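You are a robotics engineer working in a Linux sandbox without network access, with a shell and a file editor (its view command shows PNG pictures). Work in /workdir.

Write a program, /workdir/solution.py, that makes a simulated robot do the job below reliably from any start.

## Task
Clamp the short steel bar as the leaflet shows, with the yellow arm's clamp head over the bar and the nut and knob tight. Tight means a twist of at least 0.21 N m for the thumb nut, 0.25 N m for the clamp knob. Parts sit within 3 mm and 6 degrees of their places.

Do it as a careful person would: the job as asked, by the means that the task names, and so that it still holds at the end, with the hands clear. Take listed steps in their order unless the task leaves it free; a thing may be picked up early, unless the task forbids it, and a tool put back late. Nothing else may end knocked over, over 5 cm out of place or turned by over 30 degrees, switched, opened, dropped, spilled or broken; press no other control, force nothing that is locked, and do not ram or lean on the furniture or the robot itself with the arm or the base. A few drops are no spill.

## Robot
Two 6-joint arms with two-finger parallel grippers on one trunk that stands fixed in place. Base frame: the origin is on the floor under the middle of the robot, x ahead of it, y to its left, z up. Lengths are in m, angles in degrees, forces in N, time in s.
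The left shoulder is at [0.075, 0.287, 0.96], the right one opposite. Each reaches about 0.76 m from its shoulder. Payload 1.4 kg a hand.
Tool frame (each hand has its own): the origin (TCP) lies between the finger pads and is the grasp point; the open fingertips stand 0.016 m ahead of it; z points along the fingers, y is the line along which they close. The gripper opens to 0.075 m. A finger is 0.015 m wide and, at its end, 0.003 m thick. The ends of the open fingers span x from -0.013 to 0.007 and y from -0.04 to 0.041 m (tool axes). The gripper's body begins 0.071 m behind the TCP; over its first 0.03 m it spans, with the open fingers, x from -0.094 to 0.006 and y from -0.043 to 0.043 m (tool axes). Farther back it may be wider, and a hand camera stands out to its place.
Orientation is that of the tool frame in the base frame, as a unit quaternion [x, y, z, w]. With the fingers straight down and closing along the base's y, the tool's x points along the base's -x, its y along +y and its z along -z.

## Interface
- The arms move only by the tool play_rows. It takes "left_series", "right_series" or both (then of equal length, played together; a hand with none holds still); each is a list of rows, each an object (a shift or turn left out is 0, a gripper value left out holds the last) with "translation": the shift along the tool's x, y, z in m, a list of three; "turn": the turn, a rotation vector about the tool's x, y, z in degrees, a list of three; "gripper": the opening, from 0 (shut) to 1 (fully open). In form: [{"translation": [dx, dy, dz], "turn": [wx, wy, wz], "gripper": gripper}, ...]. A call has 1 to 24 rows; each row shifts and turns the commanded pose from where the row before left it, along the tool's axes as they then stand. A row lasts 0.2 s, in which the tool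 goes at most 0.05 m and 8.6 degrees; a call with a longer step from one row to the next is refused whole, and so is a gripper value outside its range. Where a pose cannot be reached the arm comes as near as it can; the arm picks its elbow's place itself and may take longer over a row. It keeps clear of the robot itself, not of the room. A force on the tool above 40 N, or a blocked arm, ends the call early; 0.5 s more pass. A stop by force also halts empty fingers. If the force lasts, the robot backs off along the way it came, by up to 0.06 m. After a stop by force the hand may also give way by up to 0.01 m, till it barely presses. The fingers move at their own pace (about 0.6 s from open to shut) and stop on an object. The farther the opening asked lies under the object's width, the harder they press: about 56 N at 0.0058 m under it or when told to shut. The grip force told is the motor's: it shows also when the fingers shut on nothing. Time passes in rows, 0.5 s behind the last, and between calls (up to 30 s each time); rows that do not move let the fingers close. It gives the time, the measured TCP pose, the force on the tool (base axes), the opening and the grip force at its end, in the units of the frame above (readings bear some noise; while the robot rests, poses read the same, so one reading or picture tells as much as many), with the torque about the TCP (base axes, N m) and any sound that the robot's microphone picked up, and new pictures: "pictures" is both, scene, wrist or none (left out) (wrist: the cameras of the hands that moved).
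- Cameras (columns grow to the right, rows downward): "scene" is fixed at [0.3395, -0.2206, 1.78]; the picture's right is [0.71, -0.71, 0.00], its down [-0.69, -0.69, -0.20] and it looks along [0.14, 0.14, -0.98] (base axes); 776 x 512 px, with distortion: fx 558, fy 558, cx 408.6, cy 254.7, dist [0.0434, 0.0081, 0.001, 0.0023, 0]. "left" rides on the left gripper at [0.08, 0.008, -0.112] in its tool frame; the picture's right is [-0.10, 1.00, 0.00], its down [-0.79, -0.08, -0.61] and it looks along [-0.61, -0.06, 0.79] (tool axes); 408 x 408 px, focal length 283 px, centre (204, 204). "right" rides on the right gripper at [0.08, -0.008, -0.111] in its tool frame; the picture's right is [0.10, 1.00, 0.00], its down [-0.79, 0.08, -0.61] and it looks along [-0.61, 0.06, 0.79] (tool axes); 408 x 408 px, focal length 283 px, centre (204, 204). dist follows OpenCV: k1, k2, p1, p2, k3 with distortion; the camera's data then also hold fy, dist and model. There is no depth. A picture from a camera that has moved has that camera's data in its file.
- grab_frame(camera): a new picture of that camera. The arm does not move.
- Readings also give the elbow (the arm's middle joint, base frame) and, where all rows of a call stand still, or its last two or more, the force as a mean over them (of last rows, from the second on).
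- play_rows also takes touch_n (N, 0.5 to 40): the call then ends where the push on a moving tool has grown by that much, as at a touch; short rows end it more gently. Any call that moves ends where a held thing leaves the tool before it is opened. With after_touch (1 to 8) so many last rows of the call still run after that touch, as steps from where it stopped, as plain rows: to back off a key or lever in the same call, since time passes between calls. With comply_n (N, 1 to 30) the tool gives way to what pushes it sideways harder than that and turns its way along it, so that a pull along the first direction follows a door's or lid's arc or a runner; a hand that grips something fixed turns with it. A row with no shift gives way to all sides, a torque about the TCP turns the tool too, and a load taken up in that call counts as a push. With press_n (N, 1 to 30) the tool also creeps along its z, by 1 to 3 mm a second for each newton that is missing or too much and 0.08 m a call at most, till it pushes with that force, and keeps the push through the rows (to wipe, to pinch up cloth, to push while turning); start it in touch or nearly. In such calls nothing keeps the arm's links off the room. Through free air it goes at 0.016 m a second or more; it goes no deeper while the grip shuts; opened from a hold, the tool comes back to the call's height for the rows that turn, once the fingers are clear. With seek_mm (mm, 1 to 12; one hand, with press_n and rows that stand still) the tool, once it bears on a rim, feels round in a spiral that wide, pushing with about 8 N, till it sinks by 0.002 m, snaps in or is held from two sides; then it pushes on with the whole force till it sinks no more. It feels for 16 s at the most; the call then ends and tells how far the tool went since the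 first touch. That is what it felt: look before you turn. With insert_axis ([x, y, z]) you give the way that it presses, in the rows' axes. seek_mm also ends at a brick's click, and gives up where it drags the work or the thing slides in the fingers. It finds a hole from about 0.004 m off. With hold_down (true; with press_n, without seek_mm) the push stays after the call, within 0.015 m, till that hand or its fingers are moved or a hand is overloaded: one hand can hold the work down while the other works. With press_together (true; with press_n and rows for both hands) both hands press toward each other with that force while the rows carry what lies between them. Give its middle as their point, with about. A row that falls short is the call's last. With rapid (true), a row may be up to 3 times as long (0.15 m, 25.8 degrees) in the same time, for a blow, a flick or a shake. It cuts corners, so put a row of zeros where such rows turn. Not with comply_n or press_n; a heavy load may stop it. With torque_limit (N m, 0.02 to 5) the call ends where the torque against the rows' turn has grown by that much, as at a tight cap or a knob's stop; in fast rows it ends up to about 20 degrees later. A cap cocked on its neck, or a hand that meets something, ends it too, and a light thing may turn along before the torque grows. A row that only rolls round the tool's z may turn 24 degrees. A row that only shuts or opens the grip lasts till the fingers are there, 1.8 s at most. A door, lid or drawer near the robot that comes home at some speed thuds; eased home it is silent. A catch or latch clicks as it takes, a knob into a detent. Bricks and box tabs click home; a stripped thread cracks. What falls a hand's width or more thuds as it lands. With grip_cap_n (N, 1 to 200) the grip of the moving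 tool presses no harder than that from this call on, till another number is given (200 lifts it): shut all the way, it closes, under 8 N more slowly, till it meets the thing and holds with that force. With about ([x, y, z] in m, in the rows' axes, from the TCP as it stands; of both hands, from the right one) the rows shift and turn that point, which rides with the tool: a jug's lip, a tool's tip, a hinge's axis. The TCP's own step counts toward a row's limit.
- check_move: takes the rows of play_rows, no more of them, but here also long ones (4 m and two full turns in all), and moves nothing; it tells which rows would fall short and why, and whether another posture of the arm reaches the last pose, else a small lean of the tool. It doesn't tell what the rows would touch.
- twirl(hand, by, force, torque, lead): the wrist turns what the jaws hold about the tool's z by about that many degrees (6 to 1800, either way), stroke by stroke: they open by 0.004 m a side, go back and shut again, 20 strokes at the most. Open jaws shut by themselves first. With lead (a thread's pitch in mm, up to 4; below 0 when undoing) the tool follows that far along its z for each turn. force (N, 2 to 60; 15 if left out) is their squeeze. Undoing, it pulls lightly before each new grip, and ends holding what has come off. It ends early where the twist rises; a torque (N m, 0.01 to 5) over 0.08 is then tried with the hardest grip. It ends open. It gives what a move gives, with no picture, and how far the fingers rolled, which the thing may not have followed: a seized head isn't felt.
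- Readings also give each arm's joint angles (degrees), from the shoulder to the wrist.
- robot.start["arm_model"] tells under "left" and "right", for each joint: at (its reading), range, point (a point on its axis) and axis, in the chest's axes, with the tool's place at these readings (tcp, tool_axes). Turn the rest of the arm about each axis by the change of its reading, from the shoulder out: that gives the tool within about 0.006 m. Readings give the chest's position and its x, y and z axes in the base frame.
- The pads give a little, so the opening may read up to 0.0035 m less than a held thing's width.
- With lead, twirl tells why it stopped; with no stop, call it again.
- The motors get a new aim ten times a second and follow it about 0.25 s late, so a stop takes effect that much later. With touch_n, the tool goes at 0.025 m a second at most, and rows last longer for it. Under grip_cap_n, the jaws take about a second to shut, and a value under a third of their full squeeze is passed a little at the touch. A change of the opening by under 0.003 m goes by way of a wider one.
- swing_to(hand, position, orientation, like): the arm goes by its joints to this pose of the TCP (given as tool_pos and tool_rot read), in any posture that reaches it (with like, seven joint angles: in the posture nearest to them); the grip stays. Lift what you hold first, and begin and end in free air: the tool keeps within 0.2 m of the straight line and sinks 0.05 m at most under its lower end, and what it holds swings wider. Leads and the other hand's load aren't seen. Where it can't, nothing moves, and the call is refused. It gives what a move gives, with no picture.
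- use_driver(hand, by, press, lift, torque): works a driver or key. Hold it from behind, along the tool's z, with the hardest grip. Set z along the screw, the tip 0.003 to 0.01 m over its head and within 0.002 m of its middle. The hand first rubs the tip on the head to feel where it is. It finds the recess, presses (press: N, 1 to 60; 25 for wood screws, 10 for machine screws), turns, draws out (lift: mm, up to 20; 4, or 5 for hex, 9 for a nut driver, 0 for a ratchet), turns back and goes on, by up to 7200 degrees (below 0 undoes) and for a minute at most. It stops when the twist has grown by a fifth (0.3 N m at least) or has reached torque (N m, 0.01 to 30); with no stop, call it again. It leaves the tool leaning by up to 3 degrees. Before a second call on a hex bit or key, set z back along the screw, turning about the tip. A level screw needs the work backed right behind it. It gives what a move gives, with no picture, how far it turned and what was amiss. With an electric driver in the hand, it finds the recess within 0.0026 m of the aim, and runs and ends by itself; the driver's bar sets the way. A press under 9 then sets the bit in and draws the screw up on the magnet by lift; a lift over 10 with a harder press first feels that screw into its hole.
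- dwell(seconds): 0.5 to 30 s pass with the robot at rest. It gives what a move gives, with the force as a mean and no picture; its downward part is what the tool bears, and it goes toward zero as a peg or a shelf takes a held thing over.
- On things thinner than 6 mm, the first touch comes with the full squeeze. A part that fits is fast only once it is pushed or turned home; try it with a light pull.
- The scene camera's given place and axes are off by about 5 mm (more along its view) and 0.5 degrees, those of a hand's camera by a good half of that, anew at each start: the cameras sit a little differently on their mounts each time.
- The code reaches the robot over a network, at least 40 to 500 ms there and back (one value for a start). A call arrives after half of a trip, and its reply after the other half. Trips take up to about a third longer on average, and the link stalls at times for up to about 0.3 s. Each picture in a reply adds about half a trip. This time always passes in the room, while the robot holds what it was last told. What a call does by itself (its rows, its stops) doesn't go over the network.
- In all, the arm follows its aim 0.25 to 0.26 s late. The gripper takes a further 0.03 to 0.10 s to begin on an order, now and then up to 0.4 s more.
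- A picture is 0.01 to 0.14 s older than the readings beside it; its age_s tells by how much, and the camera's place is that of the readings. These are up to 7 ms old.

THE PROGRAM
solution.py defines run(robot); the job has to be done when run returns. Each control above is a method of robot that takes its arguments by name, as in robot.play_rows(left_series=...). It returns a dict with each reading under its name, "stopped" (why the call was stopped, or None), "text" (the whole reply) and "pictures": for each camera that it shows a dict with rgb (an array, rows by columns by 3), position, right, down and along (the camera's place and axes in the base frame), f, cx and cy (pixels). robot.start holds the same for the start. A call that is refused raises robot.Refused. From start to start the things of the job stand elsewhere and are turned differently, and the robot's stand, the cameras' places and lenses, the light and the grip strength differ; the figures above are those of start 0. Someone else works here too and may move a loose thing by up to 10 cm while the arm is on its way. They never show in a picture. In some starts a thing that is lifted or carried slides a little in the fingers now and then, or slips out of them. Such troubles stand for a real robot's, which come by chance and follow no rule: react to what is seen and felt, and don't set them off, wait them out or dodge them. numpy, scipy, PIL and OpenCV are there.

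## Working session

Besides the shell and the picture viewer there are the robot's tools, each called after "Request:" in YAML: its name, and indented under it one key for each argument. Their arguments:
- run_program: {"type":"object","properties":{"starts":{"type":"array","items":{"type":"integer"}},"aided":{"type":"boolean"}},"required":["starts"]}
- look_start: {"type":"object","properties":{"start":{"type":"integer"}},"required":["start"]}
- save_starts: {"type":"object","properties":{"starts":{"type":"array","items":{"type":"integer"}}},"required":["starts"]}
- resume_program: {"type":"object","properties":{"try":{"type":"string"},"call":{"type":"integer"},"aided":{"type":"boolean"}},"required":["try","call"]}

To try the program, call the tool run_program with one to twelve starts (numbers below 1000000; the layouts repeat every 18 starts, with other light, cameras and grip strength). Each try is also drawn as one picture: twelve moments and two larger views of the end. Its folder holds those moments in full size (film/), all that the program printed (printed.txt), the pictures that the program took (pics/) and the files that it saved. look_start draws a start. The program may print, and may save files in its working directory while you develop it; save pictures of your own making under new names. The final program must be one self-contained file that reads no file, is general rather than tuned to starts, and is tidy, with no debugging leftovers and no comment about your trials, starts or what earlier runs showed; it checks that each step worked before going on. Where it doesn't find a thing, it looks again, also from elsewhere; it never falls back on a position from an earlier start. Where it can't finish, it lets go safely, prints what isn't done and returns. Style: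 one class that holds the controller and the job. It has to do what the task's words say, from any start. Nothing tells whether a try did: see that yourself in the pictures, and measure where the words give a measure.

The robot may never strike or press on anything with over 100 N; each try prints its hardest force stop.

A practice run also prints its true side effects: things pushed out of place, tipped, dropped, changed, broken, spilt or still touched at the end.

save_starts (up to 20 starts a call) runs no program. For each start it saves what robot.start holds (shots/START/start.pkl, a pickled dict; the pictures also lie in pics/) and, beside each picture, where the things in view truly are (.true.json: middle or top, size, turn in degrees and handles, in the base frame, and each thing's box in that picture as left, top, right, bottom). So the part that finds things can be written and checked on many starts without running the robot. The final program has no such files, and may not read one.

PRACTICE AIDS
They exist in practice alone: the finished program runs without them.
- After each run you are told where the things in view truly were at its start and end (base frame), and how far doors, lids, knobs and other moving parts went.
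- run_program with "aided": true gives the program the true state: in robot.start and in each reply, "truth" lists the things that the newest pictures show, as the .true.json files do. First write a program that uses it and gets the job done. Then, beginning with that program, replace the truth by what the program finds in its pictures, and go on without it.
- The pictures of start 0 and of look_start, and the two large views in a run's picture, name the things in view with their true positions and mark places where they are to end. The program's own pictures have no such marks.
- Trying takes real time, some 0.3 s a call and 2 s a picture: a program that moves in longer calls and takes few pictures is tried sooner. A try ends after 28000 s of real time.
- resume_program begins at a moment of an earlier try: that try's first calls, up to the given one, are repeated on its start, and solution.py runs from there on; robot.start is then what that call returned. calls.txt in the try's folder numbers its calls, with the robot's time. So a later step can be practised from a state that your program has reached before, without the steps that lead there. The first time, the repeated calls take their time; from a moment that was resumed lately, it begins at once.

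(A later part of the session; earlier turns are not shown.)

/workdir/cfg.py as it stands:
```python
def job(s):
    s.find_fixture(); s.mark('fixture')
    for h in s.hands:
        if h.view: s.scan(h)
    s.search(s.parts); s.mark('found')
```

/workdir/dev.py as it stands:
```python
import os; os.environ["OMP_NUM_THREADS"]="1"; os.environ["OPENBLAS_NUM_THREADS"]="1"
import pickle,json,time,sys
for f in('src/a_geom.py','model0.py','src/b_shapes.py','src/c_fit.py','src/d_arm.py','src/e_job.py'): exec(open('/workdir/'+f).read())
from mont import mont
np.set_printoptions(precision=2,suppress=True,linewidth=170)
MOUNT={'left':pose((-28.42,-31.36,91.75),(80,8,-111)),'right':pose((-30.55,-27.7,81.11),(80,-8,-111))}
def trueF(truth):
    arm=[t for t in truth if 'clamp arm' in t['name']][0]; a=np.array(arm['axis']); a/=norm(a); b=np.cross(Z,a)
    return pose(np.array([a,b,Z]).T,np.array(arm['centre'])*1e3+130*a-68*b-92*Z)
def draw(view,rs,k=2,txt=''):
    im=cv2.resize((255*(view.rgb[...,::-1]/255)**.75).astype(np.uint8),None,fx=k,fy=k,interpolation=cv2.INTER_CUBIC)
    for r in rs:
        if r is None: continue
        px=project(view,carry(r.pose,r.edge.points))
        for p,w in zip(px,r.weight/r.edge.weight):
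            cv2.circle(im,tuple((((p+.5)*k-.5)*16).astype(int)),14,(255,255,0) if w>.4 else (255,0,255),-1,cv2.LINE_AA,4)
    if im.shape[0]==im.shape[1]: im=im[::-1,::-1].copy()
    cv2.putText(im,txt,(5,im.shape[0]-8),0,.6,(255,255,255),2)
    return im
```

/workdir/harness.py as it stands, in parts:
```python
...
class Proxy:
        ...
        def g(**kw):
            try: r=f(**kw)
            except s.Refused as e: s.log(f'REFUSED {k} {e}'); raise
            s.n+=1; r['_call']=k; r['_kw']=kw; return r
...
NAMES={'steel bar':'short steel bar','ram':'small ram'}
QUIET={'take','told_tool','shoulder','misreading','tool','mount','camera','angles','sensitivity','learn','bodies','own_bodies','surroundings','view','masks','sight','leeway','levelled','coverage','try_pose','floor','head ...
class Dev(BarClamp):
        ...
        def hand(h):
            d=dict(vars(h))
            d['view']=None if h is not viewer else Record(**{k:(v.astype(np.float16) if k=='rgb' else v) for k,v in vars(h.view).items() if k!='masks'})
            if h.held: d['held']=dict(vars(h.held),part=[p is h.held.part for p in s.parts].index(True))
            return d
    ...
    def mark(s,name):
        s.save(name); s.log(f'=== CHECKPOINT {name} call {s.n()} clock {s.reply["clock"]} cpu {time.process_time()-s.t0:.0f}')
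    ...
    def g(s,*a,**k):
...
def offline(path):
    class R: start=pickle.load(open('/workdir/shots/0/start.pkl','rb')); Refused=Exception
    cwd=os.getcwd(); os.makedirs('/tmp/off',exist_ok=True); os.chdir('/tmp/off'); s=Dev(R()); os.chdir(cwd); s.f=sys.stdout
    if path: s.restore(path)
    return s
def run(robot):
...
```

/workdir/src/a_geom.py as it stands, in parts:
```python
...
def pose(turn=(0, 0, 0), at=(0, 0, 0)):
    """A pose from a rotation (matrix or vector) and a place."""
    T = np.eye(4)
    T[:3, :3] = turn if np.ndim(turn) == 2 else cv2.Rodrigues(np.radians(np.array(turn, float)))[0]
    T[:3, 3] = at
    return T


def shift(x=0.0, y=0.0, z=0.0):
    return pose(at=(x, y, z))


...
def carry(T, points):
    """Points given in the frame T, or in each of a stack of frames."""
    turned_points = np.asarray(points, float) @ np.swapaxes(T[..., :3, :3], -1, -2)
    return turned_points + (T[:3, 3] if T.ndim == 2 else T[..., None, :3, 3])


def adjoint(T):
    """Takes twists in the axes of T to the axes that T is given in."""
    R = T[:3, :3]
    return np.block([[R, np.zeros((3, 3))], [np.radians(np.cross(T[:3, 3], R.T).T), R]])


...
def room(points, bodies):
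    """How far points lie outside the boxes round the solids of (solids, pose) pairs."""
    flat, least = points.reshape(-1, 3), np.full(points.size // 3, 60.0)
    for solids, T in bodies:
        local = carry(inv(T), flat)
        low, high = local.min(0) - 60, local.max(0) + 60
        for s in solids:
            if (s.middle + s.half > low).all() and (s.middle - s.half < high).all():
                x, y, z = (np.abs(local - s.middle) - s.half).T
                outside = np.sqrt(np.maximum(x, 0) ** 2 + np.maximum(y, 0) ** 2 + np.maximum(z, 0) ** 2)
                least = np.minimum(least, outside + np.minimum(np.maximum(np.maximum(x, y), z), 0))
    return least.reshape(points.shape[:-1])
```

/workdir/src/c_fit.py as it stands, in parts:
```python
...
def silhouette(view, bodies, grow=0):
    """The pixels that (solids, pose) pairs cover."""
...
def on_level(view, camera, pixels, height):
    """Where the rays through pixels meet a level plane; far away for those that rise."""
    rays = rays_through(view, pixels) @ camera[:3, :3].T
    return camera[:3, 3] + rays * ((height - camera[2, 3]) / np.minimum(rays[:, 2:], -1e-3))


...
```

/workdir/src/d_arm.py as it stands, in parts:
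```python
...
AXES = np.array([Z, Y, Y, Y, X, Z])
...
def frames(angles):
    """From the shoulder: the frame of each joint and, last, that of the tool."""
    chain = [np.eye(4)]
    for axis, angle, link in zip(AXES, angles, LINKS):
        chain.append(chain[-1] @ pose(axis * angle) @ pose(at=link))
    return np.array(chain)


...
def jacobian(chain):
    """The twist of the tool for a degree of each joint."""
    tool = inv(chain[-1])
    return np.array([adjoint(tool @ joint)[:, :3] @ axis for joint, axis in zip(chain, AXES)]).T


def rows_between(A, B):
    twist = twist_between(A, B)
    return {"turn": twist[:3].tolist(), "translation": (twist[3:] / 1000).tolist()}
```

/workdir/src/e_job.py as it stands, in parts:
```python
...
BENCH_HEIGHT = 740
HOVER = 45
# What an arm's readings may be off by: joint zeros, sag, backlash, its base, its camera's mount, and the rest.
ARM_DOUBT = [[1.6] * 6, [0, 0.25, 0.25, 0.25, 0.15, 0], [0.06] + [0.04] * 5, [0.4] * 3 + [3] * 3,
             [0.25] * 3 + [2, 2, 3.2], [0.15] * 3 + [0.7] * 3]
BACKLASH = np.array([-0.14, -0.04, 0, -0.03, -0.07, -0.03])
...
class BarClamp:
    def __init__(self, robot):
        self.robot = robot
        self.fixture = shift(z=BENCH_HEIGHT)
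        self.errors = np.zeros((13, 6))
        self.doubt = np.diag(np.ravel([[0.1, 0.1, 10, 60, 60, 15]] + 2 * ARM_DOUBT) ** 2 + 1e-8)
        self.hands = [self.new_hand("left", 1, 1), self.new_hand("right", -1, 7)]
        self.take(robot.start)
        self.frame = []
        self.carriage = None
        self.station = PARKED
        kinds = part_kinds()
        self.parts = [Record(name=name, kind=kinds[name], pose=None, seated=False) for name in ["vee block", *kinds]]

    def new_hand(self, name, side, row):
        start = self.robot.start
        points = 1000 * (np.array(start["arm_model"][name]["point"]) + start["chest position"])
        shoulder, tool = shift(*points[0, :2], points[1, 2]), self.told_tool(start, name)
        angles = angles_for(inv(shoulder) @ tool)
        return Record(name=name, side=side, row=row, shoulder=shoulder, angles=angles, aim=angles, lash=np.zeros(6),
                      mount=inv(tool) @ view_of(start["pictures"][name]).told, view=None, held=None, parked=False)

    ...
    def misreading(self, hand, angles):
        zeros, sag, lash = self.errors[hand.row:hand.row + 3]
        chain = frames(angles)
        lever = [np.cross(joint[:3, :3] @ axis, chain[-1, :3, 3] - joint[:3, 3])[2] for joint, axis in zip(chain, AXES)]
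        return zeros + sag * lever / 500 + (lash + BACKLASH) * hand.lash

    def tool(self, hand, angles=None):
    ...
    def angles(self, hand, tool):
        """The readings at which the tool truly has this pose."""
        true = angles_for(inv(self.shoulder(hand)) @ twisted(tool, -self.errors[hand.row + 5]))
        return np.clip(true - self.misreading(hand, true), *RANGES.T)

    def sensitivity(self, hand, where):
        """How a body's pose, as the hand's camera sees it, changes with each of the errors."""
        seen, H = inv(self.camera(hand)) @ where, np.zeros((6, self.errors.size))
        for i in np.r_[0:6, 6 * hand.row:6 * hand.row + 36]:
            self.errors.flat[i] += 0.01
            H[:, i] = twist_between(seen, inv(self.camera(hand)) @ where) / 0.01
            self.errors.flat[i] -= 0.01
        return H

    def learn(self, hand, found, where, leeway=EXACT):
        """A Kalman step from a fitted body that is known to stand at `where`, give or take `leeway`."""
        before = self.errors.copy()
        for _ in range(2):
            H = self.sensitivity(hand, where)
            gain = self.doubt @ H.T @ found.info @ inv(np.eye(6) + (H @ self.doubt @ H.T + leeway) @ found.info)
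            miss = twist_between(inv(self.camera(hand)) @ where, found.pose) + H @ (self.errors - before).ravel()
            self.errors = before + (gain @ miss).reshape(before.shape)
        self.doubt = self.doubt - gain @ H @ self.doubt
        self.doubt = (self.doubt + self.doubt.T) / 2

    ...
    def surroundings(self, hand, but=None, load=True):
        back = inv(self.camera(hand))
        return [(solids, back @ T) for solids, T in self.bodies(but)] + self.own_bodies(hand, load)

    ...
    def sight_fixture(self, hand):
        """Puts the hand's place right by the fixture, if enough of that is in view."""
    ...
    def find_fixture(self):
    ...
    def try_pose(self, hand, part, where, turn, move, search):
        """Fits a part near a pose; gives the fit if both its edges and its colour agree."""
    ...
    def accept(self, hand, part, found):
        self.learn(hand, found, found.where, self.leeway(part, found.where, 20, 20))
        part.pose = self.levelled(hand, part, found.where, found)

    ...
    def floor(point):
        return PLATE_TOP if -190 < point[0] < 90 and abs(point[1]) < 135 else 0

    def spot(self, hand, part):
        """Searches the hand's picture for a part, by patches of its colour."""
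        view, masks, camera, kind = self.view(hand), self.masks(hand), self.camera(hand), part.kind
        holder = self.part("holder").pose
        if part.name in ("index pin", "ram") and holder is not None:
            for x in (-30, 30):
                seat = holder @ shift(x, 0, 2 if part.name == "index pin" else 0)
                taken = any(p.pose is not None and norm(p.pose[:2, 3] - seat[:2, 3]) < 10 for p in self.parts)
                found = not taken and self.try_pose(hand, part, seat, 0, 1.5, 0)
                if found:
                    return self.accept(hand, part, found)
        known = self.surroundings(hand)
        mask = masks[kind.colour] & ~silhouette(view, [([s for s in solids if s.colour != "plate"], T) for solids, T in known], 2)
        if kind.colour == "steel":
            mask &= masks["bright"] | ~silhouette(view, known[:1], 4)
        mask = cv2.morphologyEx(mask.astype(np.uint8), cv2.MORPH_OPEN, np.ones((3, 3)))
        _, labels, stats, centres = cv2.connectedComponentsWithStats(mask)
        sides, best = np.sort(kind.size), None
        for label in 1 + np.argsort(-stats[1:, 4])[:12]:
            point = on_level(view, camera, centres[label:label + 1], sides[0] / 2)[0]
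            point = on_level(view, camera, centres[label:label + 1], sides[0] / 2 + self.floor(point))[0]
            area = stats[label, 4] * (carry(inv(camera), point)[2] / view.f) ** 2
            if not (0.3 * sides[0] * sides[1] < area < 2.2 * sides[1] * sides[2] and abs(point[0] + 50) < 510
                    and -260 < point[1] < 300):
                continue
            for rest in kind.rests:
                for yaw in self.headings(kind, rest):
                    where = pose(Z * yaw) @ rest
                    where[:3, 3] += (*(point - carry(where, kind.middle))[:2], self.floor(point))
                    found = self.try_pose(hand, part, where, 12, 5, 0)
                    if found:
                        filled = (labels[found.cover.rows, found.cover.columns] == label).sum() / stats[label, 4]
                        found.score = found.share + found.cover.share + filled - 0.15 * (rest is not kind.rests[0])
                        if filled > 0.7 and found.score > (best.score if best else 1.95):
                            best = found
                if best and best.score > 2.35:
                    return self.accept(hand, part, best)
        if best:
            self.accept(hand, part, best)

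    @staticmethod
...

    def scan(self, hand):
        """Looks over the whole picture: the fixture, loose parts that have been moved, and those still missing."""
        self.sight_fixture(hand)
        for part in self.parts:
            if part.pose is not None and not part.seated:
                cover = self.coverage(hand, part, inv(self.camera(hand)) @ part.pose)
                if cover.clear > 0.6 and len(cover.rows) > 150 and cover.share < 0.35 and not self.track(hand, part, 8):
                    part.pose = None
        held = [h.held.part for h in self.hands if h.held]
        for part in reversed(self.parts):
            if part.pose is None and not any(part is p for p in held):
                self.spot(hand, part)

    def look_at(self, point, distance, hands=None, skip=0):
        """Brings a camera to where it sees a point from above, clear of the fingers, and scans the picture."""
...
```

```bash
cd /workdir; python3 - <<'E'
s=open('/workdir/src/e_job.py').read()
a=s.index("    def spot(self, hand, part):"); b=s.index("    def scan(self, hand):")
new='''    def spot(self, hand, part):
        """Searches the hand's picture for a part, by patches of its colour."""
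        view, masks, camera, kind = self.view(hand), self.masks(hand), self.camera(hand), part.kind
        holder = self.part("holder").pose
        if part.name in ("index pin", "ram") and holder is not None:
            for x in (-30, 30):
                seat = holder @ shift(x, 0, 2 if part.name == "index pin" else 0)
                taken = any(p.pose is not None and norm(p.pose[:2, 3] - seat[:2, 3]) < 10 for p in self.parts)
                found = not taken and self.try_pose(hand, part, seat, 0, 1.5, 0)
                if found:
                    return self.accept(hand, part, found)
        if part.name in ("index pin", "ram") and not part.astray:
            return None
        known = self.surroundings(hand)
        seen = masks["any"] & ~silhouette(view, [([s for s in solids if s.colour in (kind.colour, "red", "yellow")], T)
                                                 for solids, T in known], 2)
        mask = masks[kind.colour] & seen
        if kind.colour == "steel":
            mask &= masks["bright"] | ~silhouette(view, known[:1], 4)
        mask = cv2.morphologyEx(mask.astype(np.uint8), cv2.MORPH_OPEN, np.ones((3, 3)))
        _, labels, stats, centres = cv2.connectedComponentsWithStats(mask)
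        sides, guesses = np.sort(kind.size), []
        for label in 1 + np.argsort(-stats[1:, 4])[:12]:
            point = on_level(view, camera, centres[label:label + 1], sides[0] / 2)[0]
            point = on_level(view, camera, centres[label:label + 1], sides[0] / 2 + self.floor(point))[0]
            area = stats[label, 4] * (carry(inv(camera), point)[2] / view.f) ** 2
            if (0.3 * sides[0] * sides[1] < area < 2.2 * sides[1] * sides[2] and abs(point[0] + 50) < 510
                    and -260 < point[1] < 300 and (part.astray or not self.floor(point))):
                guesses += self.guesses(hand, part, labels == label, seen, point)
        best = None
        for overlap, where in sorted(guesses, key=lambda g: -g[0])[:6 if part.astray else 3]:
            found = overlap > 0.4 and self.try_pose(hand, part, where, 12, 4, 0)
            if found:
                found.score = found.share + found.cover.share + overlap + 0.1 * (found.where[2, 2] > 0.9)
                best = found if found.score > (best.score if best else 1.75) else best
        if best:
            self.accept(hand, part, best)

    def guesses(self, hand, part, patch, seen, point):
        """Ways that a part may lie near a point, each with how well it then covers a patch of the picture."""
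        view, camera, kind = self.view(hand), self.camera(hand), part.kind
        centre, guesses = np.argwhere(patch).mean(0)[::-1], []
        for rest in kind.rests if part.astray else kind.rests[:1]:
            upright = abs(rest[2, 2]) > 0.9
            for yaw in [0] if kind.round and upright else range(0, 180 if upright else 360, 15):
                where = pose(Z * yaw) @ rest
                where[:3, 3] += (*(point - carry(where, kind.middle))[:2], self.floor(point))
                where[2, 3] += BAR_RESTS * (part.name == "steel bar" and not part.astray)
                shape = silhouette(view, [(kind.solids, inv(camera) @ where)]) & seen
                if shape.any():
                    moments = cv2.moments(shape.view(np.uint8))
                    ends = np.array([centre, (moments["m10"] / moments["m00"], moments["m01"] / moments["m00"])])
                    where[:3, 3] += np.subtract(*on_level(view, camera, ends, point[2]))
                    shape = silhouette(view, [(kind.solids, inv(camera) @ where)]) & seen
                    guesses.append(((shape & patch).sum() / (shape | patch).sum(), where))
        return guesses

'''
s=s[:a]+new+s[b:]
s=s.replace("pose=None, seated=False) for name in [\"vee block\", *kinds]]","pose=None, seated=False, astray=False)\n                      for name in [\"vee block\", *kinds]]")
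s=s.replace("HOVER = 45\n","HOVER = 45\nBAR_RESTS = 8\n")
s=s.replace("view=None, held=None, parked=False)","view=None, held=None, parked=False,\n                      placed=False)")
s=s.replace("""        before = self.errors.copy()
        for _ in range(2):""","""        before, hand.placed = self.errors.copy(), True
        for _ in range(2):""")
s=s.replace("""        self.sight_fixture(hand)
        for part in self.parts:
            if part.pose is not None and not part.seated:""","""        if not self.sight_fixture(hand) and not hand.placed:
            return
        for part in self.parts:
            if part.pose is not None and not part.seated:""")
open('/workdir/src/e_job.py','w').write(s)
E
cat > t.py <<'E'
from harness import *
import cProfile,pstats
def go():
  for k in map(int,sys.argv[1:]):
    class R: start=pickle.load(open(f'/workdir/shots/{k}/start.pkl','rb')); Refused=Exception
    os.makedirs('/tmp/off',exist_ok=True); os.chdir('/tmp/off'); s=Dev(R()); s.f=sys.stdout
    th=sum([json.load(open(f'/workdir/shots/{k}/pics/000_{c}.true.json'))['things'] for c in('scene','left','right')],[])
    if not any('arm' in t['name'] for t in th): continue
    s.truth=th; s.F=trueF(th); print('start',k)
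    try:
        s.find_fixture()
        for h in s.hands: s.scan(h)
    except AttributeError as e: print(e)
cProfile.run('go()','/tmp/prof'); pstats.Stats('/tmp/prof').sort_stats('cumtime').print_stats(28)
E
python3 t.py 0 2 4 6 8 2>&1 | cut -c1-150 | grep -v '^$'
```

```text
start 0
>find_fixture @0
 fix fit(0.55 217) tool moved [9.3 5.  2.6]
  fix fit(0.55 216) tool moved [ 0. -0.  0.]
 >guesses left steel bar [..] [..] [-208.4 -196.2   12.6] @0
 <guesses [[0.22,<-211.7 -186.8 8.1 y0 t0>],[0.25,<-213.1 -188.8 8.1 y15 t0>],[0.26,<-213.3 -191.3 8.1 y30 t0>],[0.30,<-212.5 -193.6 8.1 y45 t0>]] 0.0
 >guesses left steel bar [..] [..] [-242.3   10.7   12.6] @0
 <guesses [[0.90,<-244.8 11.3 8.1 y0 t0>],[0.55,<-245.2 9.3 8.1 y15 t0>],[0.31,<-245.0 7.8 8.1 y30 t0>],[0.20,<-244.8 7.3 8.1 y45 t0>]] 0.0s
 >guesses left steel bar [..] [..] [ -79.5 -206.3   12.6] @0
 <guesses [[0.49,<-85.0 -220.1 8.1 y0 t0>],[0.53,<-80.4 -221.8 8.1 y15 t0>],[0.50,<-75.6 -221.5 8.1 y30 t0>],[0.41,<-72.0 -218.6 8.1 y45 t0>]] 0.0s
 >guesses left steel bar [..] [..] [-154.2  243.9   12.6] @0
 <guesses [[0.34,<-156.0 254.4 8.1 y0 t0>],[0.42,<-159.9 247.9 8.1 y15 t0>],[0.49,<-163.1 245.3 8.1 y30 t0>],[0.55,<-164.8 244.2 8.1 y45 t0>]] 0.0s
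 >guesses left thumb nut [..] [..] [-400.5  -71.2    7.5] @0
 <guesses [[0.45,<-400.4 -71.7 0.0 y0 t0>]] 0.0s
 >guesses left thumb nut [..] [..] [ 194.5 -103.4    7.5] @0
 <guesses [[0.54,<194.8 -102.8 0.0 y0 t0>]] 0.0s
 >guesses left vee block [..] [..] [-376.   -41.    12.5] @0
 <guesses [[0.61,<-374.3 -41.1 0.0 y0 t0>],[0.70,<-375.1 -40.8 0.0 y15 t0>],[0.74,<-375.6 -41.1 -0.0 y30 t0>],[0.70,<-375.6 -41.2 0.0 y45 t0>]] 0.0s
 >guesses left vee block [..] [..] [-233.9 -115.9   12.5] @0
 <guesses [[0.39,<-234.7 -116.0 0.0 y0 t0>],[0.41,<-234.4 -115.7 0.0 y15 t0>],[0.48,<-234.2 -115.7 0.0 y30 t0>],[0.55,<-234.3 -115.6 0.0 y45 t0>]] 0.0
  = vee block <-233.9 -115.1 0.0 y93 t0> sh0.60 cov0.91 sc2.45 true [-233.2 -114.4   15. ] y93 t0 err [-0.6 -0.7 -0.2]
 >guesses left vee block [..] [..] [-376.   -41.    12.5] @0
 <guesses [[0.61,<-374.3 -41.1 0.0 y0 t0>],[0.70,<-375.1 -40.8 0.0 y15 t0>],[0.74,<-375.6 -41.1 0.0 y30 t0>],[0.70,<-375.6 -41.2 0.0 y45 t0>]] 0.0s
  = vee block <-377.8 -42.8 0.0 y28 t0> sh0.63 cov0.81 sc2.27 true [-376.1  -42.3   15. ] y28 t0 err [-1.7 -0.5 -0.2]
  fix fit(0.61 259) tool moved [-11.4 -24.6  -4.1]
 >guesses right holder [..] [..] [-133.  -191.7   16. ] @0
 <guesses [[0.15,<-129.7 -192.1 0.0 y0 t0>],[0.15,<-129.5 -191.3 0.0 y15 t0>],[0.12,<-129.5 -190.5 0.0 y30 t0>],[0.08,<-129.4 -189.3 0.0 y45 t0>]] 0.0
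 >guesses right holder [..] [..] [169.7  -6.   16. ] @0
 <guesses [[0.68,<179.2 -3.5 0.0 y0 t0>],[0.65,<182.7 -0.7 -0.0 y15 t0>],[0.51,<183.9 3.0 0.0 y30 t0>],[0.38,<183.4 8.0 0.0 y45 t0>]] 0.0s
  = holder <185.4 -0.6 0.0 y0 t0> sh0.78 cov0.81 sc2.37 
 >guesses right clamp knob [..] [..] [-188.6 -256.2   13.6] @0
 <guesses [[0.39,<-190.9 -259.3 0.0 y0 t0>]] 0.0s
  = index pin <155.9 -0.4 2.0 y0 t0> sh0.59 cov0.89 sc0.00 true [155.   -0.6  27. ] y0 t0 err [0.9 0.2 0. ]
 >guesses right steel bar [..] [..] [-245.4    0.8   12.6] @0
 <guesses [[0.85,<-244.6 13.3 8.1 y0 t0>],[0.63,<-250.6 18.5 8.1 y15 t0>],[0.45,<-257.5 17.9 8.1 y30 t0>],[0.34,<-262.9 13.3 8.1 y45 t0>]] 0.0s
 >guesses right thumb nut [..] [..] [ 192.5 -101.9    7.5] @0
 <guesses [[0.61,<193.6 -103.2 0.0 y0 t0>]] 0.0s
start 2
>find_fixture @0
 fix fit(0.63 318) tool moved [-3.6 -0.7  1.3]
  fix fit(0.63 318) tool moved [-0.  0. -0.]
 >guesses left holder [..] [..] [-200.  -196.1   16. ] @0
 <guesses [[0.29,<-216.9 -201.6 -0.0 y0 t0>],[0.26,<-219.0 -204.0 0.0 y15 t0>],[0.24,<-218.6 -207.1 0.0 y30 t0>],[0.23,<-215.4 -210.4 0.0 y45 t0>]] 0.
 >guesses left holder [..] [..] [-107.6 -184.    16. ] @0
 <guesses [[0.15,<-92.5 -188.7 0.0 y0 t0>],[0.14,<-99.7 -189.6 0.0 y15 t0>],[0.13,<-106.3 -192.0 0.0 y30 t0>],[0.15,<-110.1 -195.5 0.0 y45 t0>]] 0.0s
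 >guesses left clamp knob [..] [..] [148.  -88.8  13.6] @0
 <guesses [[0.55,<148.6 -88.6 0.0 y0 t0>]] 0.0s
  = clamp knob <145.7 -89.2 0.0 y0 t0> sh0.60 cov0.61 sc1.86 true [144.4 -87.6  14. ] y-158 t0 err [ 1.4 -1.6 -0.3]
 >guesses left steel bar [..] [..] [-242.3    8.    12.6] @0
 <guesses [[0.90,<-244.4 10.6 8.1 y0 t0>],[0.55,<-245.1 8.9 8.1 y15 t0>],[0.29,<-244.8 7.3 8.1 y30 t0>],[0.19,<-244.0 6.3 8.1 y45 t0>]] 0.0s
 >guesses left steel bar [..] [..] [-168.8 -190.2   12.6] @0
 <guesses [[0.30,<-172.1 -209.0 8.1 y0 t0>],[0.31,<-166.2 -209.8 8.1 y15 t0>],[0.34,<-160.1 -208.2 8.1 y30 t0>],[0.40,<-155.1 -204.8 8.1 y45 t0>]] 0.0
 >guesses left steel bar [..] [..] [149.5 -88.9  12.6] @0
 <guesses [[0.28,<139.6 -89.6 8.1 y0 t0>],[0.29,<140.8 -92.5 8.1 y15 t0>],[0.30,<143.6 -95.4 8.1 y30 t0>],[0.31,<145.9 -96.2 8.1 y45 t0>]] 0.0s
 >guesses left steel bar [..] [..] [ -76.4 -181.5   12.6] @0
 <guesses [[0.22,<-81.4 -208.3 8.1 y0 t0>],[0.23,<-73.7 -208.3 8.1 y15 t0>],[0.23,<-66.1 -206.4 8.1 y30 t0>],[0.24,<-59.1 -202.4 8.1 y45 t0>]] 0.0s
 >guesses left end stop [..] [..] [-269.9  135.6   13. ] @0
 <guesses [[0.37,<-269.3 137.6 0.0 y0 t0>],[0.37,<-269.7 135.9 0.0 y15 t0>],[0.39,<-269.5 135.1 0.0 y30 t0>],[0.45,<-269.1 134.7 0.0 y45 t0>]] 0.0s
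  = end stop <-265.5 138.3 0.0 y115 t0> sh0.63 cov0.85 sc2.39 true [-264.4  138.7   13. ] y115 t0 err [-1.2 -0.4  0. ]
 >guesses left vee block [..] [..] [-362.4   54.5   12.5] @0
 <guesses [[0.74,<-360.3 54.3 0.0 y0 t0>],[0.86,<-361.3 54.6 0.0 y15 t0>],[0.81,<-361.7 54.5 -0.0 y30 t0>],[0.68,<-361.6 54.3 0.0 y45 t0>]] 0.0s
  = vee block <-361.9 53.7 0.0 y20 t0> sh0.59 cov0.95 sc2.50 true [-360.5   53.9   15. ] y20 t0 err [-1.4 -0.1 -0.2]
  fix fit(0.61 39) tool moved [11.3 12.8  3.4]
 >guesses right holder [..] [..] [ 297.  -211.8   16. ] @0
 <guesses [[0.27,<298.7 -212.2 0.0 y0 t0>],[0.26,<299.6 -211.4 0.0 y15 t0>],[0.19,<300.4 -210.5 0.0 y30 t0>],[0.12,<300.3 -209.5 0.0 y45 t0>]] 0.0s
start 4
>find_fixture @0
 fix fit(0.62 316) tool moved [-8.8 -6.2  2.2]
  fix fit(0.62 316) tool moved [-0. -0. -0.]
 >guesses left holder [..] [..] [-107.6 -228.6   16. ] @0
 <guesses [[0.45,<-104.0 -227.2 0.0 y0 t0>],[0.41,<-103.4 -226.1 0.0 y15 t0>],[0.37,<-103.7 -225.0 0.0 y30 t0>],[0.35,<-104.8 -224.6 0.0 y45 t0>]] 0.0
 >guesses left holder [..] [..] [-182.9 -252.7   16. ] @0
 <guesses [[0.34,<-203.0 -252.9 0.0 y0 t0>],[0.34,<-202.5 -257.5 -0.0 y15 t0>],[0.34,<-200.6 -261.5 0.0 y30 t0>],[0.34,<-197.5 -264.8 0.0 y45 t0>]] 0.
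 >guesses left holder [..] [..] [-331.3  212.9   16. ] @0
 <guesses [[0.43,<-348.7 216.0 0.0 y0 t0>],[0.42,<-347.3 213.0 0.0 y15 t0>],[0.39,<-343.3 212.8 0.0 y30 t0>],[0.37,<-338.9 214.8 0.0 y45 t0>]] 0.0s
 >guesses left holder [..] [..] [-230.1  265.3   16. ] @0
 <guesses [[0.20,<-209.3 265.5 0.0 y0 t0>],[0.20,<-208.6 270.3 0.0 y15 t0>],[0.21,<-210.0 275.5 0.0 y30 t0>],[0.21,<-213.2 279.5 0.0 y45 t0>]] 0.0s
 >guesses left steel bar [..] [..] [-243.1   10.6   12.6] @0
 <guesses [[0.89,<-244.6 11.1 8.1 y0 t0>],[0.54,<-245.1 9.3 8.1 y15 t0>],[0.30,<-244.4 7.1 8.1 y30 t0>],[0.19,<-243.1 5.7 8.1 y45 t0>]] 0.0s
 >guesses left steel bar [..] [..] [-34.9 274.4  12.6] @0
 <guesses [[0.60,<-40.9 282.1 8.1 y0 t0>],[0.51,<-48.9 289.0 8.1 y15 t0>],[0.48,<-52.0 291.2 8.1 y30 t0>],[0.53,<-52.0 291.0 8.1 y45 t0>]] 0.0s
 >guesses left steel bar [..] [..] [  3.  239.   12.6] @0
 <guesses [[0.74,<5.0 236.7 8.1 y0 t0>],[0.61,<7.7 233.4 8.1 y15 t0>],[0.46,<14.9 225.5 8.1 y30 t0>],[0.44,<21.8 221.3 8.1 y45 t0>]] 0.0s
 >guesses left thumb nut [..] [..] [-399.5   35.5    7.5] @0
 <guesses [[0.38,<-399.1 35.4 0.0 y0 t0>]] 0.0s
 >guesses left end stop [..] [..] [-388.9   78.3   13. ] @0
 <guesses [[0.51,<-389.0 82.0 0.0 y0 t0>],[0.63,<-390.6 83.5 0.0 y15 t0>],[0.71,<-393.0 84.1 0.0 y30 t0>],[0.68,<-394.2 83.7 0.0 y45 t0>]] 0.0s
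  = end stop <-396.6 87.6 0.0 y33 t0> sh0.46 cov0.84 sc2.11 true [-395.2   88.5   13. ] y-147 t0 err [-1.4 -0.9  0. ]
 >guesses left vee block [..] [..] [-251.8 -133.9   12.5] @0
 <guesses [[0.55,<-252.1 -133.7 0.0 y0 t0>],[0.63,<-251.9 -133.4 0.0 y15 t0>],[0.74,<-251.7 -133.4 0.0 y30 t0>],[0.88,<-251.7 -133.4 0.0 y45 t0>]] 0.0
 >guesses left vee block [..] [..] [-319.5   -2.9   12.5] @0
 <guesses [[0.61,<-318.4 -3.0 0.0 y0 t0>],[0.67,<-319.0 -2.8 0.0 y15 t0>],[0.78,<-319.0 -2.9 0.0 y30 t0>],[0.83,<-319.0 -3.0 0.0 y45 t0>]] 0.0s
  = vee block <-319.4 -4.4 0.0 y43 t0> sh0.61 cov0.90 sc2.44 true [-318.8   -3.4   15. ] y-137 t0 err [-0.6 -1.  -0.2]
 >guesses left vee block [..] [..] [-251.8 -133.9   12.5] @0
 <guesses [[0.55,<-252.1 -133.7 0.0 y0 t0>],[0.63,<-251.9 -133.4 0.0 y15 t0>],[0.74,<-251.7 -133.4 0.0 y30 t0>],[0.88,<-251.7 -133.5 0.0 y45 t0>]] 0.0
  = vee block <-251.7 -133.6 0.0 y47 t0> sh0.34 cov0.96 sc2.27 true [-250.9 -132.1   15. ] y48 t0 err [-0.8 -1.5 -0.2]
 sight_fixture False @0 0.1s
start 6
>find_fixture @0
 fix fit(0.61 318) tool moved [10.3  4.6  1.3]
  fix fit(0.61 318) tool moved [ 0.  0. -0.]
 >guesses left holder [..] [..] [-176.8 -202.1   16. ] @0
 <guesses [[0.49,<-190.2 -208.9 0.0 y0 t0>],[0.43,<-193.4 -211.0 0.0 y15 t0>],[0.40,<-194.2 -213.5 0.0 y30 t0>],[0.38,<-191.4 -216.5 -0.0 y45 t0>]] 0.
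 >guesses left holder [..] [..] [ -89.  -184.7   16. ] @0
 <guesses [[0.21,<-71.0 -189.4 0.0 y0 t0>],[0.19,<-78.7 -190.3 0.0 y15 t0>],[0.18,<-85.3 -192.9 0.0 y30 t0>],[0.19,<-90.8 -196.7 0.0 y45 t0>]] 0.0s
 >guesses left holder [..] [..] [-273.9  296.6   16. ] @0
 <guesses [[0.19,<-254.9 296.8 0.0 y0 t0>],[0.19,<-254.3 301.2 0.0 y15 t0>],[0.19,<-255.4 305.5 0.0 y30 t0>],[0.20,<-258.3 309.1 0.0 y45 t0>]] 0.0s
 >guesses left steel bar [..] [..] [-243.4    8.    12.6] @0
 <guesses [[0.91,<-244.7 10.5 8.1 y0 t0>],[0.54,<-245.3 9.0 8.1 y15 t0>],[0.28,<-245.3 7.7 8.1 y30 t0>],[0.18,<-244.5 6.4 8.1 y45 t0>]] 0.0s
 >guesses left steel bar [..] [..] [-159.1 -190.    12.6] @0
 <guesses [[0.27,<-162.0 -204.7 8.1 y0 t0>],[0.31,<-156.9 -205.8 8.1 y15 t0>],[0.36,<-151.7 -204.9 8.1 y30 t0>],[0.45,<-147.6 -202.0 8.1 y45 t0>]] 0.0
 >guesses left steel bar [..] [..] [-109.1 -186.1   12.6] @0
 <guesses [[0.15,<-112.8 -208.2 8.1 y0 t0>],[0.16,<-106.4 -208.8 8.1 y15 t0>],[0.16,<-99.4 -207.0 8.1 y30 t0>],[0.16,<-93.6 -203.4 8.1 y45 t0>]] 0.0s
 >guesses left thumb nut [..] [..] [134.5 -87.    7.5] @0
 <guesses [[0.55,<134.6 -86.8 0.0 y0 t0>]] 0.0s
 >guesses left end stop [..] [..] [-366.8  122.4   13. ] @0
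 <guesses [[0.76,<-365.9 122.8 0.0 y0 t0>],[0.61,<-366.1 122.4 0.0 y15 t0>],[0.48,<-366.4 121.8 0.0 y30 t0>],[0.39,<-365.8 121.3 0.0 y45 t0>]] 0.0s
  = end stop <-365.0 122.5 0.0 y-4 t0> sh0.45 cov0.82 sc2.13 true [-364.1  122.4   13. ] y-5 t0 err [-1.   0.1  0. ]
 >guesses left vee block [..] [..] [-281.9  125.6   12.5] @0
 <guesses [[0.86,<-281.8 125.5 0.0 y0 t0>],[0.78,<-282.0 125.4 0.0 y15 t0>],[0.67,<-281.8 125.3 0.0 y30 t0>],[0.59,<-281.9 125.0 0.0 y45 t0>]] 0.0s
 >guesses left vee block [..] [..] [-299.1  -58.3   12.5] @0
 <guesses [[0.59,<-302.9 -59.5 0.0 y0 t0>],[0.63,<-304.0 -60.4 0.0 y15 t0>],[0.67,<-304.1 -61.5 -0.0 y30 t0>],[0.73,<-303.6 -62.3 0.0 y45 t0>]] 0.0s
  = vee block <-281.9 124.8 0.0 y1 t0> sh0.70 cov0.96 sc2.62 true [-280.6  125.3   15. ] y1 t0 err [-1.3 -0.4 -0.2]
 >guesses left vee block [..] [..] [-299.1  -58.3   12.5] @0
 <guesses [[0.59,<-302.9 -59.5 0.0 y0 t0>],[0.63,<-304.0 -60.4 -0.0 y15 t0>],[0.67,<-304.1 -61.5 0.0 y30 t0>],[0.73,<-303.6 -62.3 0.0 y45 t0>]] 0.0s
  = vee block <-304.2 -67.8 0.0 y67 t0> sh0.54 cov1.00 sc2.42 true [-303.2  -67.1   15. ] y67 t0 err [-0.9 -0.7 -0.2]
  fix fit(0.64 41) tool moved [ -9.4 -15.5   0.8]
 >guesses right holder [..] [..] [ 305.9 -215.3   16. ] @0
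 <guesses [[0.26,<307.5 -215.9 0.0 y0 t0>],[0.25,<308.3 -215.3 0.0 y15 t0>],[0.19,<308.8 -214.1 0.0 y30 t0>],[0.13,<309.0 -213.1 0.0 y45 t0>]] 0.0s
 >guesses right clamp knob [..] [..] [  91.7 -255.2   13.6] @0
 <guesses [[0.28,<92.2 -254.6 0.0 y0 t0>]] 0.0s
 >guesses right steel bar [..] [..] [  91.7 -254.5   12.6] @0
 <guesses [[0.12,<92.1 -255.2 8.1 y0 t0>],[0.12,<91.1 -257.2 8.1 y15 t0>],[0.13,<91.5 -259.3 8.1 y30 t0>],[0.13,<92.6 -260.8 8.1 y45 t0>]] 0.0s
 >guesses right thumb nut [..] [..] [124.6 -88.7   7.5] @0
 <guesses [[0.34,<129.4 -86.6 0.0 y0 t0>]] 0.0s
start 8
>find_fixture @0
 fix fit(0.59 313) tool moved [-10.   -1.5   2.2]
  fix fit(0.59 313) tool moved [-0.  0. -0.]
 >guesses left holder [..] [..] [-106.2 -211.4   16. ] @0
 <guesses [[0.43,<-102.4 -210.0 0.0 y0 t0>],[0.39,<-102.1 -208.9 0.0 y15 t0>],[0.36,<-102.3 -207.8 0.0 y30 t0>],[0.33,<-103.5 -207.3 0.0 y45 t0>]] 0.0
 >guesses left holder [..] [..] [-178.4 -239.2   16. ] @0
 <guesses [[0.24,<-199.9 -239.6 0.0 y0 t0>],[0.24,<-199.4 -244.4 0.0 y15 t0>],[0.24,<-197.2 -248.7 0.0 y30 t0>],[0.24,<-193.9 -252.2 0.0 y45 t0>]] 0.0
 >guesses left steel bar [..] [..] [-243.3   10.2   12.6] @0
 <guesses [[0.90,<-244.6 11.2 8.1 y0 t0>],[0.53,<-245.1 8.9 8.1 y15 t0>],[0.29,<-244.5 6.9 8.1 y30 t0>],[0.19,<-243.1 5.7 8.1 y45 t0>]] 0.0s
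 >guesses left steel bar [..] [..] [-256.   293.5   12.6] @0
 <guesses [[0.26,<-257.5 291.1 8.1 y0 t0>],[0.24,<-260.9 296.2 8.1 y15 t0>],[0.26,<-262.3 293.5 8.1 y30 t0>],[0.24,<-259.3 289.0 8.1 y45 t0>]] 0.0s
 >guesses left steel bar [..] [..] [-19.9 269.   12.6] @0
 <guesses [[0.45,<-27.1 272.6 8.1 y0 t0>],[0.54,<-29.4 273.3 8.1 y15 t0>],[0.62,<-32.4 274.4 8.1 y30 t0>],[0.69,<-31.4 272.4 8.1 y45 t0>]] 0.0s
 >guesses left steel bar [..] [..] [-287.6  299.5   12.6] @0
 <guesses [[0.28,<-289.7 325.2 8.1 y0 t0>],[0.28,<-297.9 323.1 8.1 y15 t0>],[0.26,<-305.4 318.7 8.1 y30 t0>],[0.24,<-311.1 313.1 8.1 y45 t0>]] 0.0s
 >guesses left thumb nut [..] [..] [-398.1   32.4    7.5] @0
 <guesses [[0.46,<-400.2 29.9 -0.0 y0 t0>]] 0.0s
 >guesses left thumb nut [..] [..] [ 128.1 -167.4    7.5] @0
 <guesses [[0.55,<128.3 -167.2 0.0 y0 t0>]] 0.0s
 >guesses left thumb nut [..] [..] [-396.2   93.9    7.5] @0
 <guesses [[0.34,<-400.4 98.0 0.0 y0 t0>]] 0.0s
 >guesses left end stop [..] [..] [-396.9   60.8   13. ] @0
 <guesses [[0.54,<-398.9 65.3 0.0 y0 t0>],[0.56,<-399.8 68.7 0.0 y15 t0>],[0.59,<-402.8 69.4 0.0 y30 t0>],[0.62,<-404.4 68.1 0.0 y45 t0>]] 0.0s
  = end stop <-410.1 56.2 0.0 y109 t0> sh0.43 cov0.80 sc1.99 true [-409.3   56.    13. ] y111 t0 err [-0.8  0.2  0. ]
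 >guesses left vee block [..] [..] [-257.4 -113.6   12.5] @0
 <guesses [[0.92,<-257.7 -113.6 0.0 y0 t0>],[0.77,<-257.7 -113.4 0.0 y15 t0>],[0.64,<-257.5 -113.3 0.0 y30 t0>],[0.55,<-257.5 -113.2 0.0 y45 t0>]] 0.0
 >guesses left vee block [..] [..] [-246.   189.1   12.5] @0
 <guesses [[0.83,<-244.9 189.5 0.0 y0 t0>],[0.72,<-244.8 189.3 0.0 y15 t0>],[0.64,<-244.9 189.1 0.0 y30 t0>],[0.57,<-245.4 188.6 0.0 y45 t0>]] 0.0s
  = vee block <-245.1 189.0 0.0 y172 t0> sh0.69 cov0.95 sc2.58 true [-245.3  188.9   15. ] y172 t0 err [ 0.1  0.1 -0.2]
 >guesses left vee block [..] [..] [-257.4 -113.6   12.5] @0
 <guesses [[0.92,<-257.7 -113.6 0.0 y0 t0>],[0.77,<-257.7 -113.4 0.0 y15 t0>],[0.64,<-257.5 -113.3 0.0 y30 t0>],[0.55,<-257.5 -113.2 0.0 y45 t0>]] 0.0
  = vee block <-258.2 -113.5 0.0 y-1 t0> sh0.53 cov0.95 sc2.51 true [-258.  -112.3   15. ] y-1 t0 err [-0.2 -1.2 -0.2]
scan None @0 3.3s
  fix fit(0.57 33) tool moved [12.1 13.  -1.2]
 >guesses right holder [..] [..] [ 310.9 -221.3   16. ] @0
 <guesses [[0.27,<312.4 -221.8 0.0 y0 t0>],[0.26,<313.9 -221.0 0.0 y15 t0>],[0.20,<314.1 -220.4 0.0 y30 t0>],[0.13,<314.1 -219.2 0.0 y45 t0>]] 0.0s
 >guesses right thumb nut [..] [..] [ 118.5 -167.9    7.5] @0
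 <guesses [[0.40,<123.1 -166.1 0.0 y0 t0>]] 0.0s
Mon Dec 21 17:05:01 2026    /tmp/prof
         8421859 function calls (8410493 primitive calls) in 28.305 seconds
   Ordered by: cumulative time
   List reduced from 440 to 28 due to restriction <28>
   ncalls  tottime  percall  cumtime  percall filename:lineno(function)
        1    0.000    0.000   28.304   28.304 {built-in method builtins.exec}
        1    0.000    0.000   28.304   28.304 <string>:1(<module>)
        1    0.001    0.001   28.304   28.304 /workdir/t.py:3(go)
   117/15    0.004    0.000   27.736    1.849 /workdir/harness.py:102(g)
       10    0.003    0.000   18.503    1.850 <string>:304(scan)
       70    0.026    0.000   13.985    0.200 <string>:247(spot)
      150    0.120    0.001   11.212    0.075 <string>:94(sensitivity)
      105    0.006    0.000   10.840    0.103 <string>:178(fit)
     7025    0.026    0.000    9.976    0.001 <string>:86(camera)
     7069    0.073    0.000    9.836    0.001 <string>:78(tool)
       79    0.003    0.000    9.477    0.120 <string>:223(try_pose)
        5    0.001    0.000    9.233    1.847 <string>:177(find_fixture)
       79    0.004    0.000    8.762    0.111 <string>:143(sight)
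     7069    0.584    0.000    6.325    0.001 <string>:72(misreading)
       16    0.408    0.026    5.372    0.336 <string>:134(likely_poses)
    14138    0.998    0.000    4.937    0.000 <string>:8(frames)
       30    0.001    0.000    4.774    0.159 /workdir/harness.py:75(learn)
       30    0.008    0.000    4.704    0.157 <string>:103(learn)
   203985    1.350    0.000    4.645    0.000 <string>:21(pose)
       10    0.001    0.000    4.105    0.410 <string>:163(sight_fixture)
      242    0.298    0.001    3.884    0.016 <string>:111(refine)
    73128    3.824    0.000    3.824    0.000 {method 'reduce' of 'numpy.ufunc' objects}
     1496    1.045    0.001    2.909    0.002 <string>:85(likeness)
30787/25819    0.014    0.000    2.857    0.000 {built-in method builtins.max}
      242    0.001    0.000    2.845    0.012 <string>:184(<genexpr>)
      864    0.454    0.001    2.657    0.003 <string>:95(edges_near)
       16    0.000    0.000    2.610    0.163 /workdir/harness.py:73(accept)
```

```bash
cd /workdir; python3 - <<'E'
s=open('/workdir/src/e_job.py').read()
a=s.index("    def sensitivity(self"); b=s.index("    def learn(self")
s=s[:a]+'''    def sensitivity(self, hand, where):
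        """How a body's pose, as the hand's camera sees it, changes with each of the errors."""
        back, chain, H = inv(where), frames(hand.angles), np.zeros((13, 6, 6))
        shoulder, tool, camera = (-adjoint(back @ T) for T in (self.shoulder(hand), self.tool(hand), self.camera(hand)))
        joints = tool @ jacobian(chain)
        H[0] = adjoint(back)
        H[hand.row:hand.row + 6] = joints, joints * loading(chain), joints * hand.lash, shoulder, camera, tool
        return np.hstack(H)

'''+s[b:]
s=s.replace('''        chain = frames(angles)
        lever = [np.cross(joint[:3, :3] @ axis, chain[-1, :3, 3] - joint[:3, 3])[2] for joint, axis in zip(chain, AXES)]
        return zeros + sag * lever / 500 + (lash + BACKLASH) * hand.lash
''','''        return zeros + sag * loading(frames(angles)) + (lash + BACKLASH) * hand.lash
''')
open('/workdir/src/e_job.py','w').write(s)
s=open('/workdir/src/d_arm.py').read()
s=s.replace('''def rows_between''','''def loading(chain):
    """The lever that a weight at the tool has on each joint, in half metres."""
    axes, arms = np.einsum("nij,nj->ni", chain[:6, :3, :3], AXES), chain[6, :3, 3] - chain[:6, :3, 3]
    return (axes[:, 0] * arms[:, 1] - axes[:, 1] * arms[:, 0]) / 500


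def rows_between''')
open('/workdir/src/d_arm.py','w').write(s)
s=open('/workdir/harness.py').read()
s=s.replace("'rest_height'}","'rest_height','guesses'}")
open('/workdir/harness.py','w').write(s)
E
python3 t.py 0 2>&1 | cut -c1-150 | head -12
cat > cfg.py <<'E'
def job(s):
    s.find_fixture(); s.mark('fixture')
    for h in s.hands:
        if h.view: s.scan(h)
    for p,d,h in(((120,0,0),340,1),((-220,0,0),340,0),((-245,10,20),200,0),((190,-103,10),150,1),((215,0,50),170,1),((305,-90,10),170,1)):
        s.look_at(np.array(p,float),d,[s.hands[h]])
    s.mark('found')
E
```

```text
start 0
>find_fixture @0
 fix fit(0.55 217) tool moved [9.3 5.  2.6]
  fix fit(0.55 216) tool moved [ 0. -0.  0.]
  = vee block <-233.9 -115.1 0.0 y93 t0> sh0.60 cov0.92 sc2.46 true [-233.2 -114.4   15. ] y93 t0 err [-0.7 -0.7 -0.2]
  = vee block <-377.8 -42.8 0.0 y28 t0> sh0.63 cov0.81 sc2.27 true [-376.1  -42.3   15. ] y28 t0 err [-1.7 -0.5 -0.2]
  fix fit(0.61 259) tool moved [-11.5 -24.7  -4. ]
  = holder <185.4 -0.6 -0.0 y0 t0> sh0.78 cov0.81 sc2.37 
  = index pin <155.9 -0.4 2.0 y0 t0> sh0.59 cov0.89 sc0.00 true [155.   -0.6  27. ] y0 t0 err [ 0.9  0.2 -0. ]
Mon Dec 21 17:05:33 2026    /tmp/prof

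         588291 function calls (573437 primitive calls) in 4.774 seconds
```

Request:
run_program:
  starts: [0]
  aided: true

```text
start 0: the program ran to its end; ended at 0 s after 0 calls; force stops 0; side effects: none; picture: runs/011_start0/film.png
truly, at the start (base frame, m): vee block middle [0.281, 0.017, 0.755], turned 48.0 degrees; vee block middle [0.231, 0.169, 0.755], turned -17.0 degrees; end stop middle [0.43, 0.236, 0.753], turned -115.0 degrees; short steel bar middle [0.361, 0.113, 0.76], turned -45.0 degrees; index pin middle [0.636, -0.177, 0.767], turned -45.0 degrees; small ram middle [0.679, -0.219, 0.776], turned -45.0 degrees; thumb nut middle [0.588, -0.274, 0.748], turned -10.0 degrees; clamp knob middle [0.67, -0.344, 0.754], turned -77.0 degrees; small clamp arm middle [0.483, 0.073, 0.832], slid to 0.0 (shut 0.0, open 0.164)
truly, at the end (base frame, m): vee block middle [0.281, 0.017, 0.755], turned 48.0 degrees; vee block middle [0.231, 0.169, 0.755], turned -17.0 degrees; end stop middle [0.43, 0.236, 0.753], turned -115.0 degrees; short steel bar middle [0.361, 0.113, 0.76], turned -45.0 degrees; index pin middle [0.636, -0.177, 0.767], turned -45.0 degrees; small ram middle [0.679, -0.219, 0.776], turned -45.0 degrees; thumb nut middle [0.588, -0.274, 0.748], turned -10.0 degrees; clamp knob middle [0.67, -0.344, 0.754], turned -77.0 degrees; small clamp arm middle [0.483, 0.073, 0.832], slid to 0.0 (shut 0.0, open 0.164)
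truly, parts that move: small clamp arm slides from 0 (shut) to 164 (open) mm: 0 at the start, 0 to 0 on the way, 0 at the end
```

```bash
cd /workdir; cat runs/011_start0/out.txt | cut -c1-170; cat runs/011_start0/printed.txt
```

```text
>find_fixture @0
 fix fit(0.55 217) tool moved [9.3 5.  2.6]
=== CHECKPOINT fixture call 0 clock 0.0 cpu 2
  fix fit(0.55 216) tool moved [ 0. -0.  0.]
  = vee block <-233.9 -115.1 0.0 y93 t0> sh0.60 cov0.92 sc2.46 true [-233.2 -114.4   15. ] y93 t0 err [-0.7 -0.7 -0.2]
  = vee block <-377.8 -42.8 0.0 y28 t0> sh0.63 cov0.81 sc2.27 true [-376.1  -42.3   15. ] y28 t0 err [-1.7 -0.5 -0.2]
  fix fit(0.61 259) tool moved [-11.5 -24.7  -4. ]
  = holder <185.4 -0.6 -0.0 y0 t0> sh0.78 cov0.81 sc2.37 
  = index pin <155.9 -0.4 2.0 y0 t0> sh0.59 cov0.89 sc0.00 true [155.   -0.6  27. ] y0 t0 err [ 0.9  0.2 -0. ]
>look_at [120.   0.   0.] 340 [right] @0
>look_at [-220.    0.    0.] 340 [left] @0
>look_at [-245.   10.   20.] 200 [left] @0
>look_at [ 190. -103.   10.] 150 [right] @0
>look_at [215.   0.  50.] 170 [right] @0
>look_at [305. -90.  10.] 170 [right] @0
=== CHECKPOINT found call 0 clock 0.0 cpu 4
=== CHECKPOINT end call 0 clock 0.0 cpu 5
```

```bash
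cd /workdir; sed -i 's/np.full(points.size \/\/ 3, 60.0)/np.full(points.size \/\/ 3, 90.0)/; s/low, high = local.min(0) - 60, local.max(0) + 60/low, high = local.min(0) - 90, local.max(0) + 90/' src/a_geom.py
cat > t2.py <<'E'
from harness import *
s=offline('runs/011_start0/ck/end.pkl')
s.travel=lambda h,T,**k: print(T, s.angles(h,T))
s.scan=lambda h:None
for p,d,h in(((120,0,0),340,1),((-220,0,0),340,0),((-245,10,20),200,0),((190,-103,10),150,1),((215,0,50),170,1),((305,-90,10),170,1)):
    s.look_at(np.array(p,float),d,[s.hands[h]])
E
python3 t2.py | grep -v '^ \['
```

```text
>look_at [120.   0.   0.] 340 [right] @0
[[ -0.46  -0.87   0.17  65.64]
<look_at right 0.0s
>look_at [-220.    0.    0.] 340 [left] @0
[[  -0.96   -0.21    0.17 -279.57]
<look_at left 0.0s
>look_at [-245.   10.   20.] 200 [left] @0
[[  -0.95   -0.25    0.17 -240.03]
<look_at left 0.0s
>look_at [ 190. -103.   10.] 150 [right] @0
[[ -0.57  -0.75   0.33 192.35]
<look_at right 0.0s
>look_at [215.   0.  50.] 170 [right] @0
[[ -0.46  -0.8    0.39 201.21]
<look_at right 0.0s
>look_at [305. -90.  10.] 170 [right] @0
[[ -0.58  -0.66   0.48 290.47]
<look_at right 0.0s
```

Request:
run_program:
  starts: [0]
  aided: true

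```text
start 0: the program ran to its end; ended at 33 s after 9 calls; force stops 0; side effects: none; picture: runs/012_start0/film.png
truly, at the start (base frame, m): vee block middle [0.281, 0.017, 0.755], turned 48.0 degrees; vee block middle [0.231, 0.169, 0.755], turned -17.0 degrees; end stop middle [0.43, 0.236, 0.753], turned -115.0 degrees; short steel bar middle [0.361, 0.113, 0.76], turned -45.0 degrees; index pin middle [0.636, -0.177, 0.767], turned -45.0 degrees; small ram middle [0.679, -0.219, 0.776], turned -45.0 degrees; thumb nut middle [0.588, -0.274, 0.748], turned -10.0 degrees; clamp knob middle [0.67, -0.344, 0.754], turned -77.0 degrees; small clamp arm middle [0.483, 0.073, 0.832], slid to 0.0 (shut 0.0, open 0.164)
truly, at the end (base frame, m): vee block middle [0.281, 0.017, 0.755], turned 48.0 degrees; vee block middle [0.231, 0.169, 0.755], turned -17.0 degrees; end stop middle [0.43, 0.236, 0.753], turned -115.0 degrees; short steel bar middle [0.361, 0.113, 0.76], turned -45.0 degrees; index pin middle [0.636, -0.177, 0.767], turned -45.0 degrees; small ram middle [0.679, -0.219, 0.776], turned -45.0 degrees; thumb nut middle [0.588, -0.274, 0.748], turned -10.0 degrees; clamp knob middle [0.67, -0.344, 0.754], turned -77.0 degrees; shaft collar middle [0.155, 0.488, 0.748], turned -45.0 degrees; flat parts box right back ear middle [0.043, 0.549, 0.741], turned to 0.0 degrees (shut 90.0, open 0.0); flat parts box right lid wing middle [0.093, 0.613, 0.741], turned to 0.0 degrees (shut 90.0, open 0.0); flat parts box right side middle [-0.015, 0.492, 0.741], turned to 0.0 degrees (shut 90.0, open 0.0); small clamp arm middle [0.483, 0.073, 0.832], slid to 0.0 (shut 0.0, open 0.164); leaflet middle [0.236, 0.78, 0.873], turned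 -45.0 degrees
truly, parts that move: small clamp arm slides from 0 (shut) to 164 (open) mm: 0 at the start, 0 to 0 on the way, 0 at the end; flat parts box right back ear turns from 90 (shut) to 0 (open) degrees: 0 at the start, 0 to 0 on the way, 0 at the end; flat parts box right lid wing turns from 90 (shut) to 0 (open) degrees: 0 at the start, 0 to 0 on the way, 0 at the end; flat parts box right side turns from 90 (shut) to 0 (open) degrees: 0 at the start, 0 to 0 on the way, 0 at the end
```

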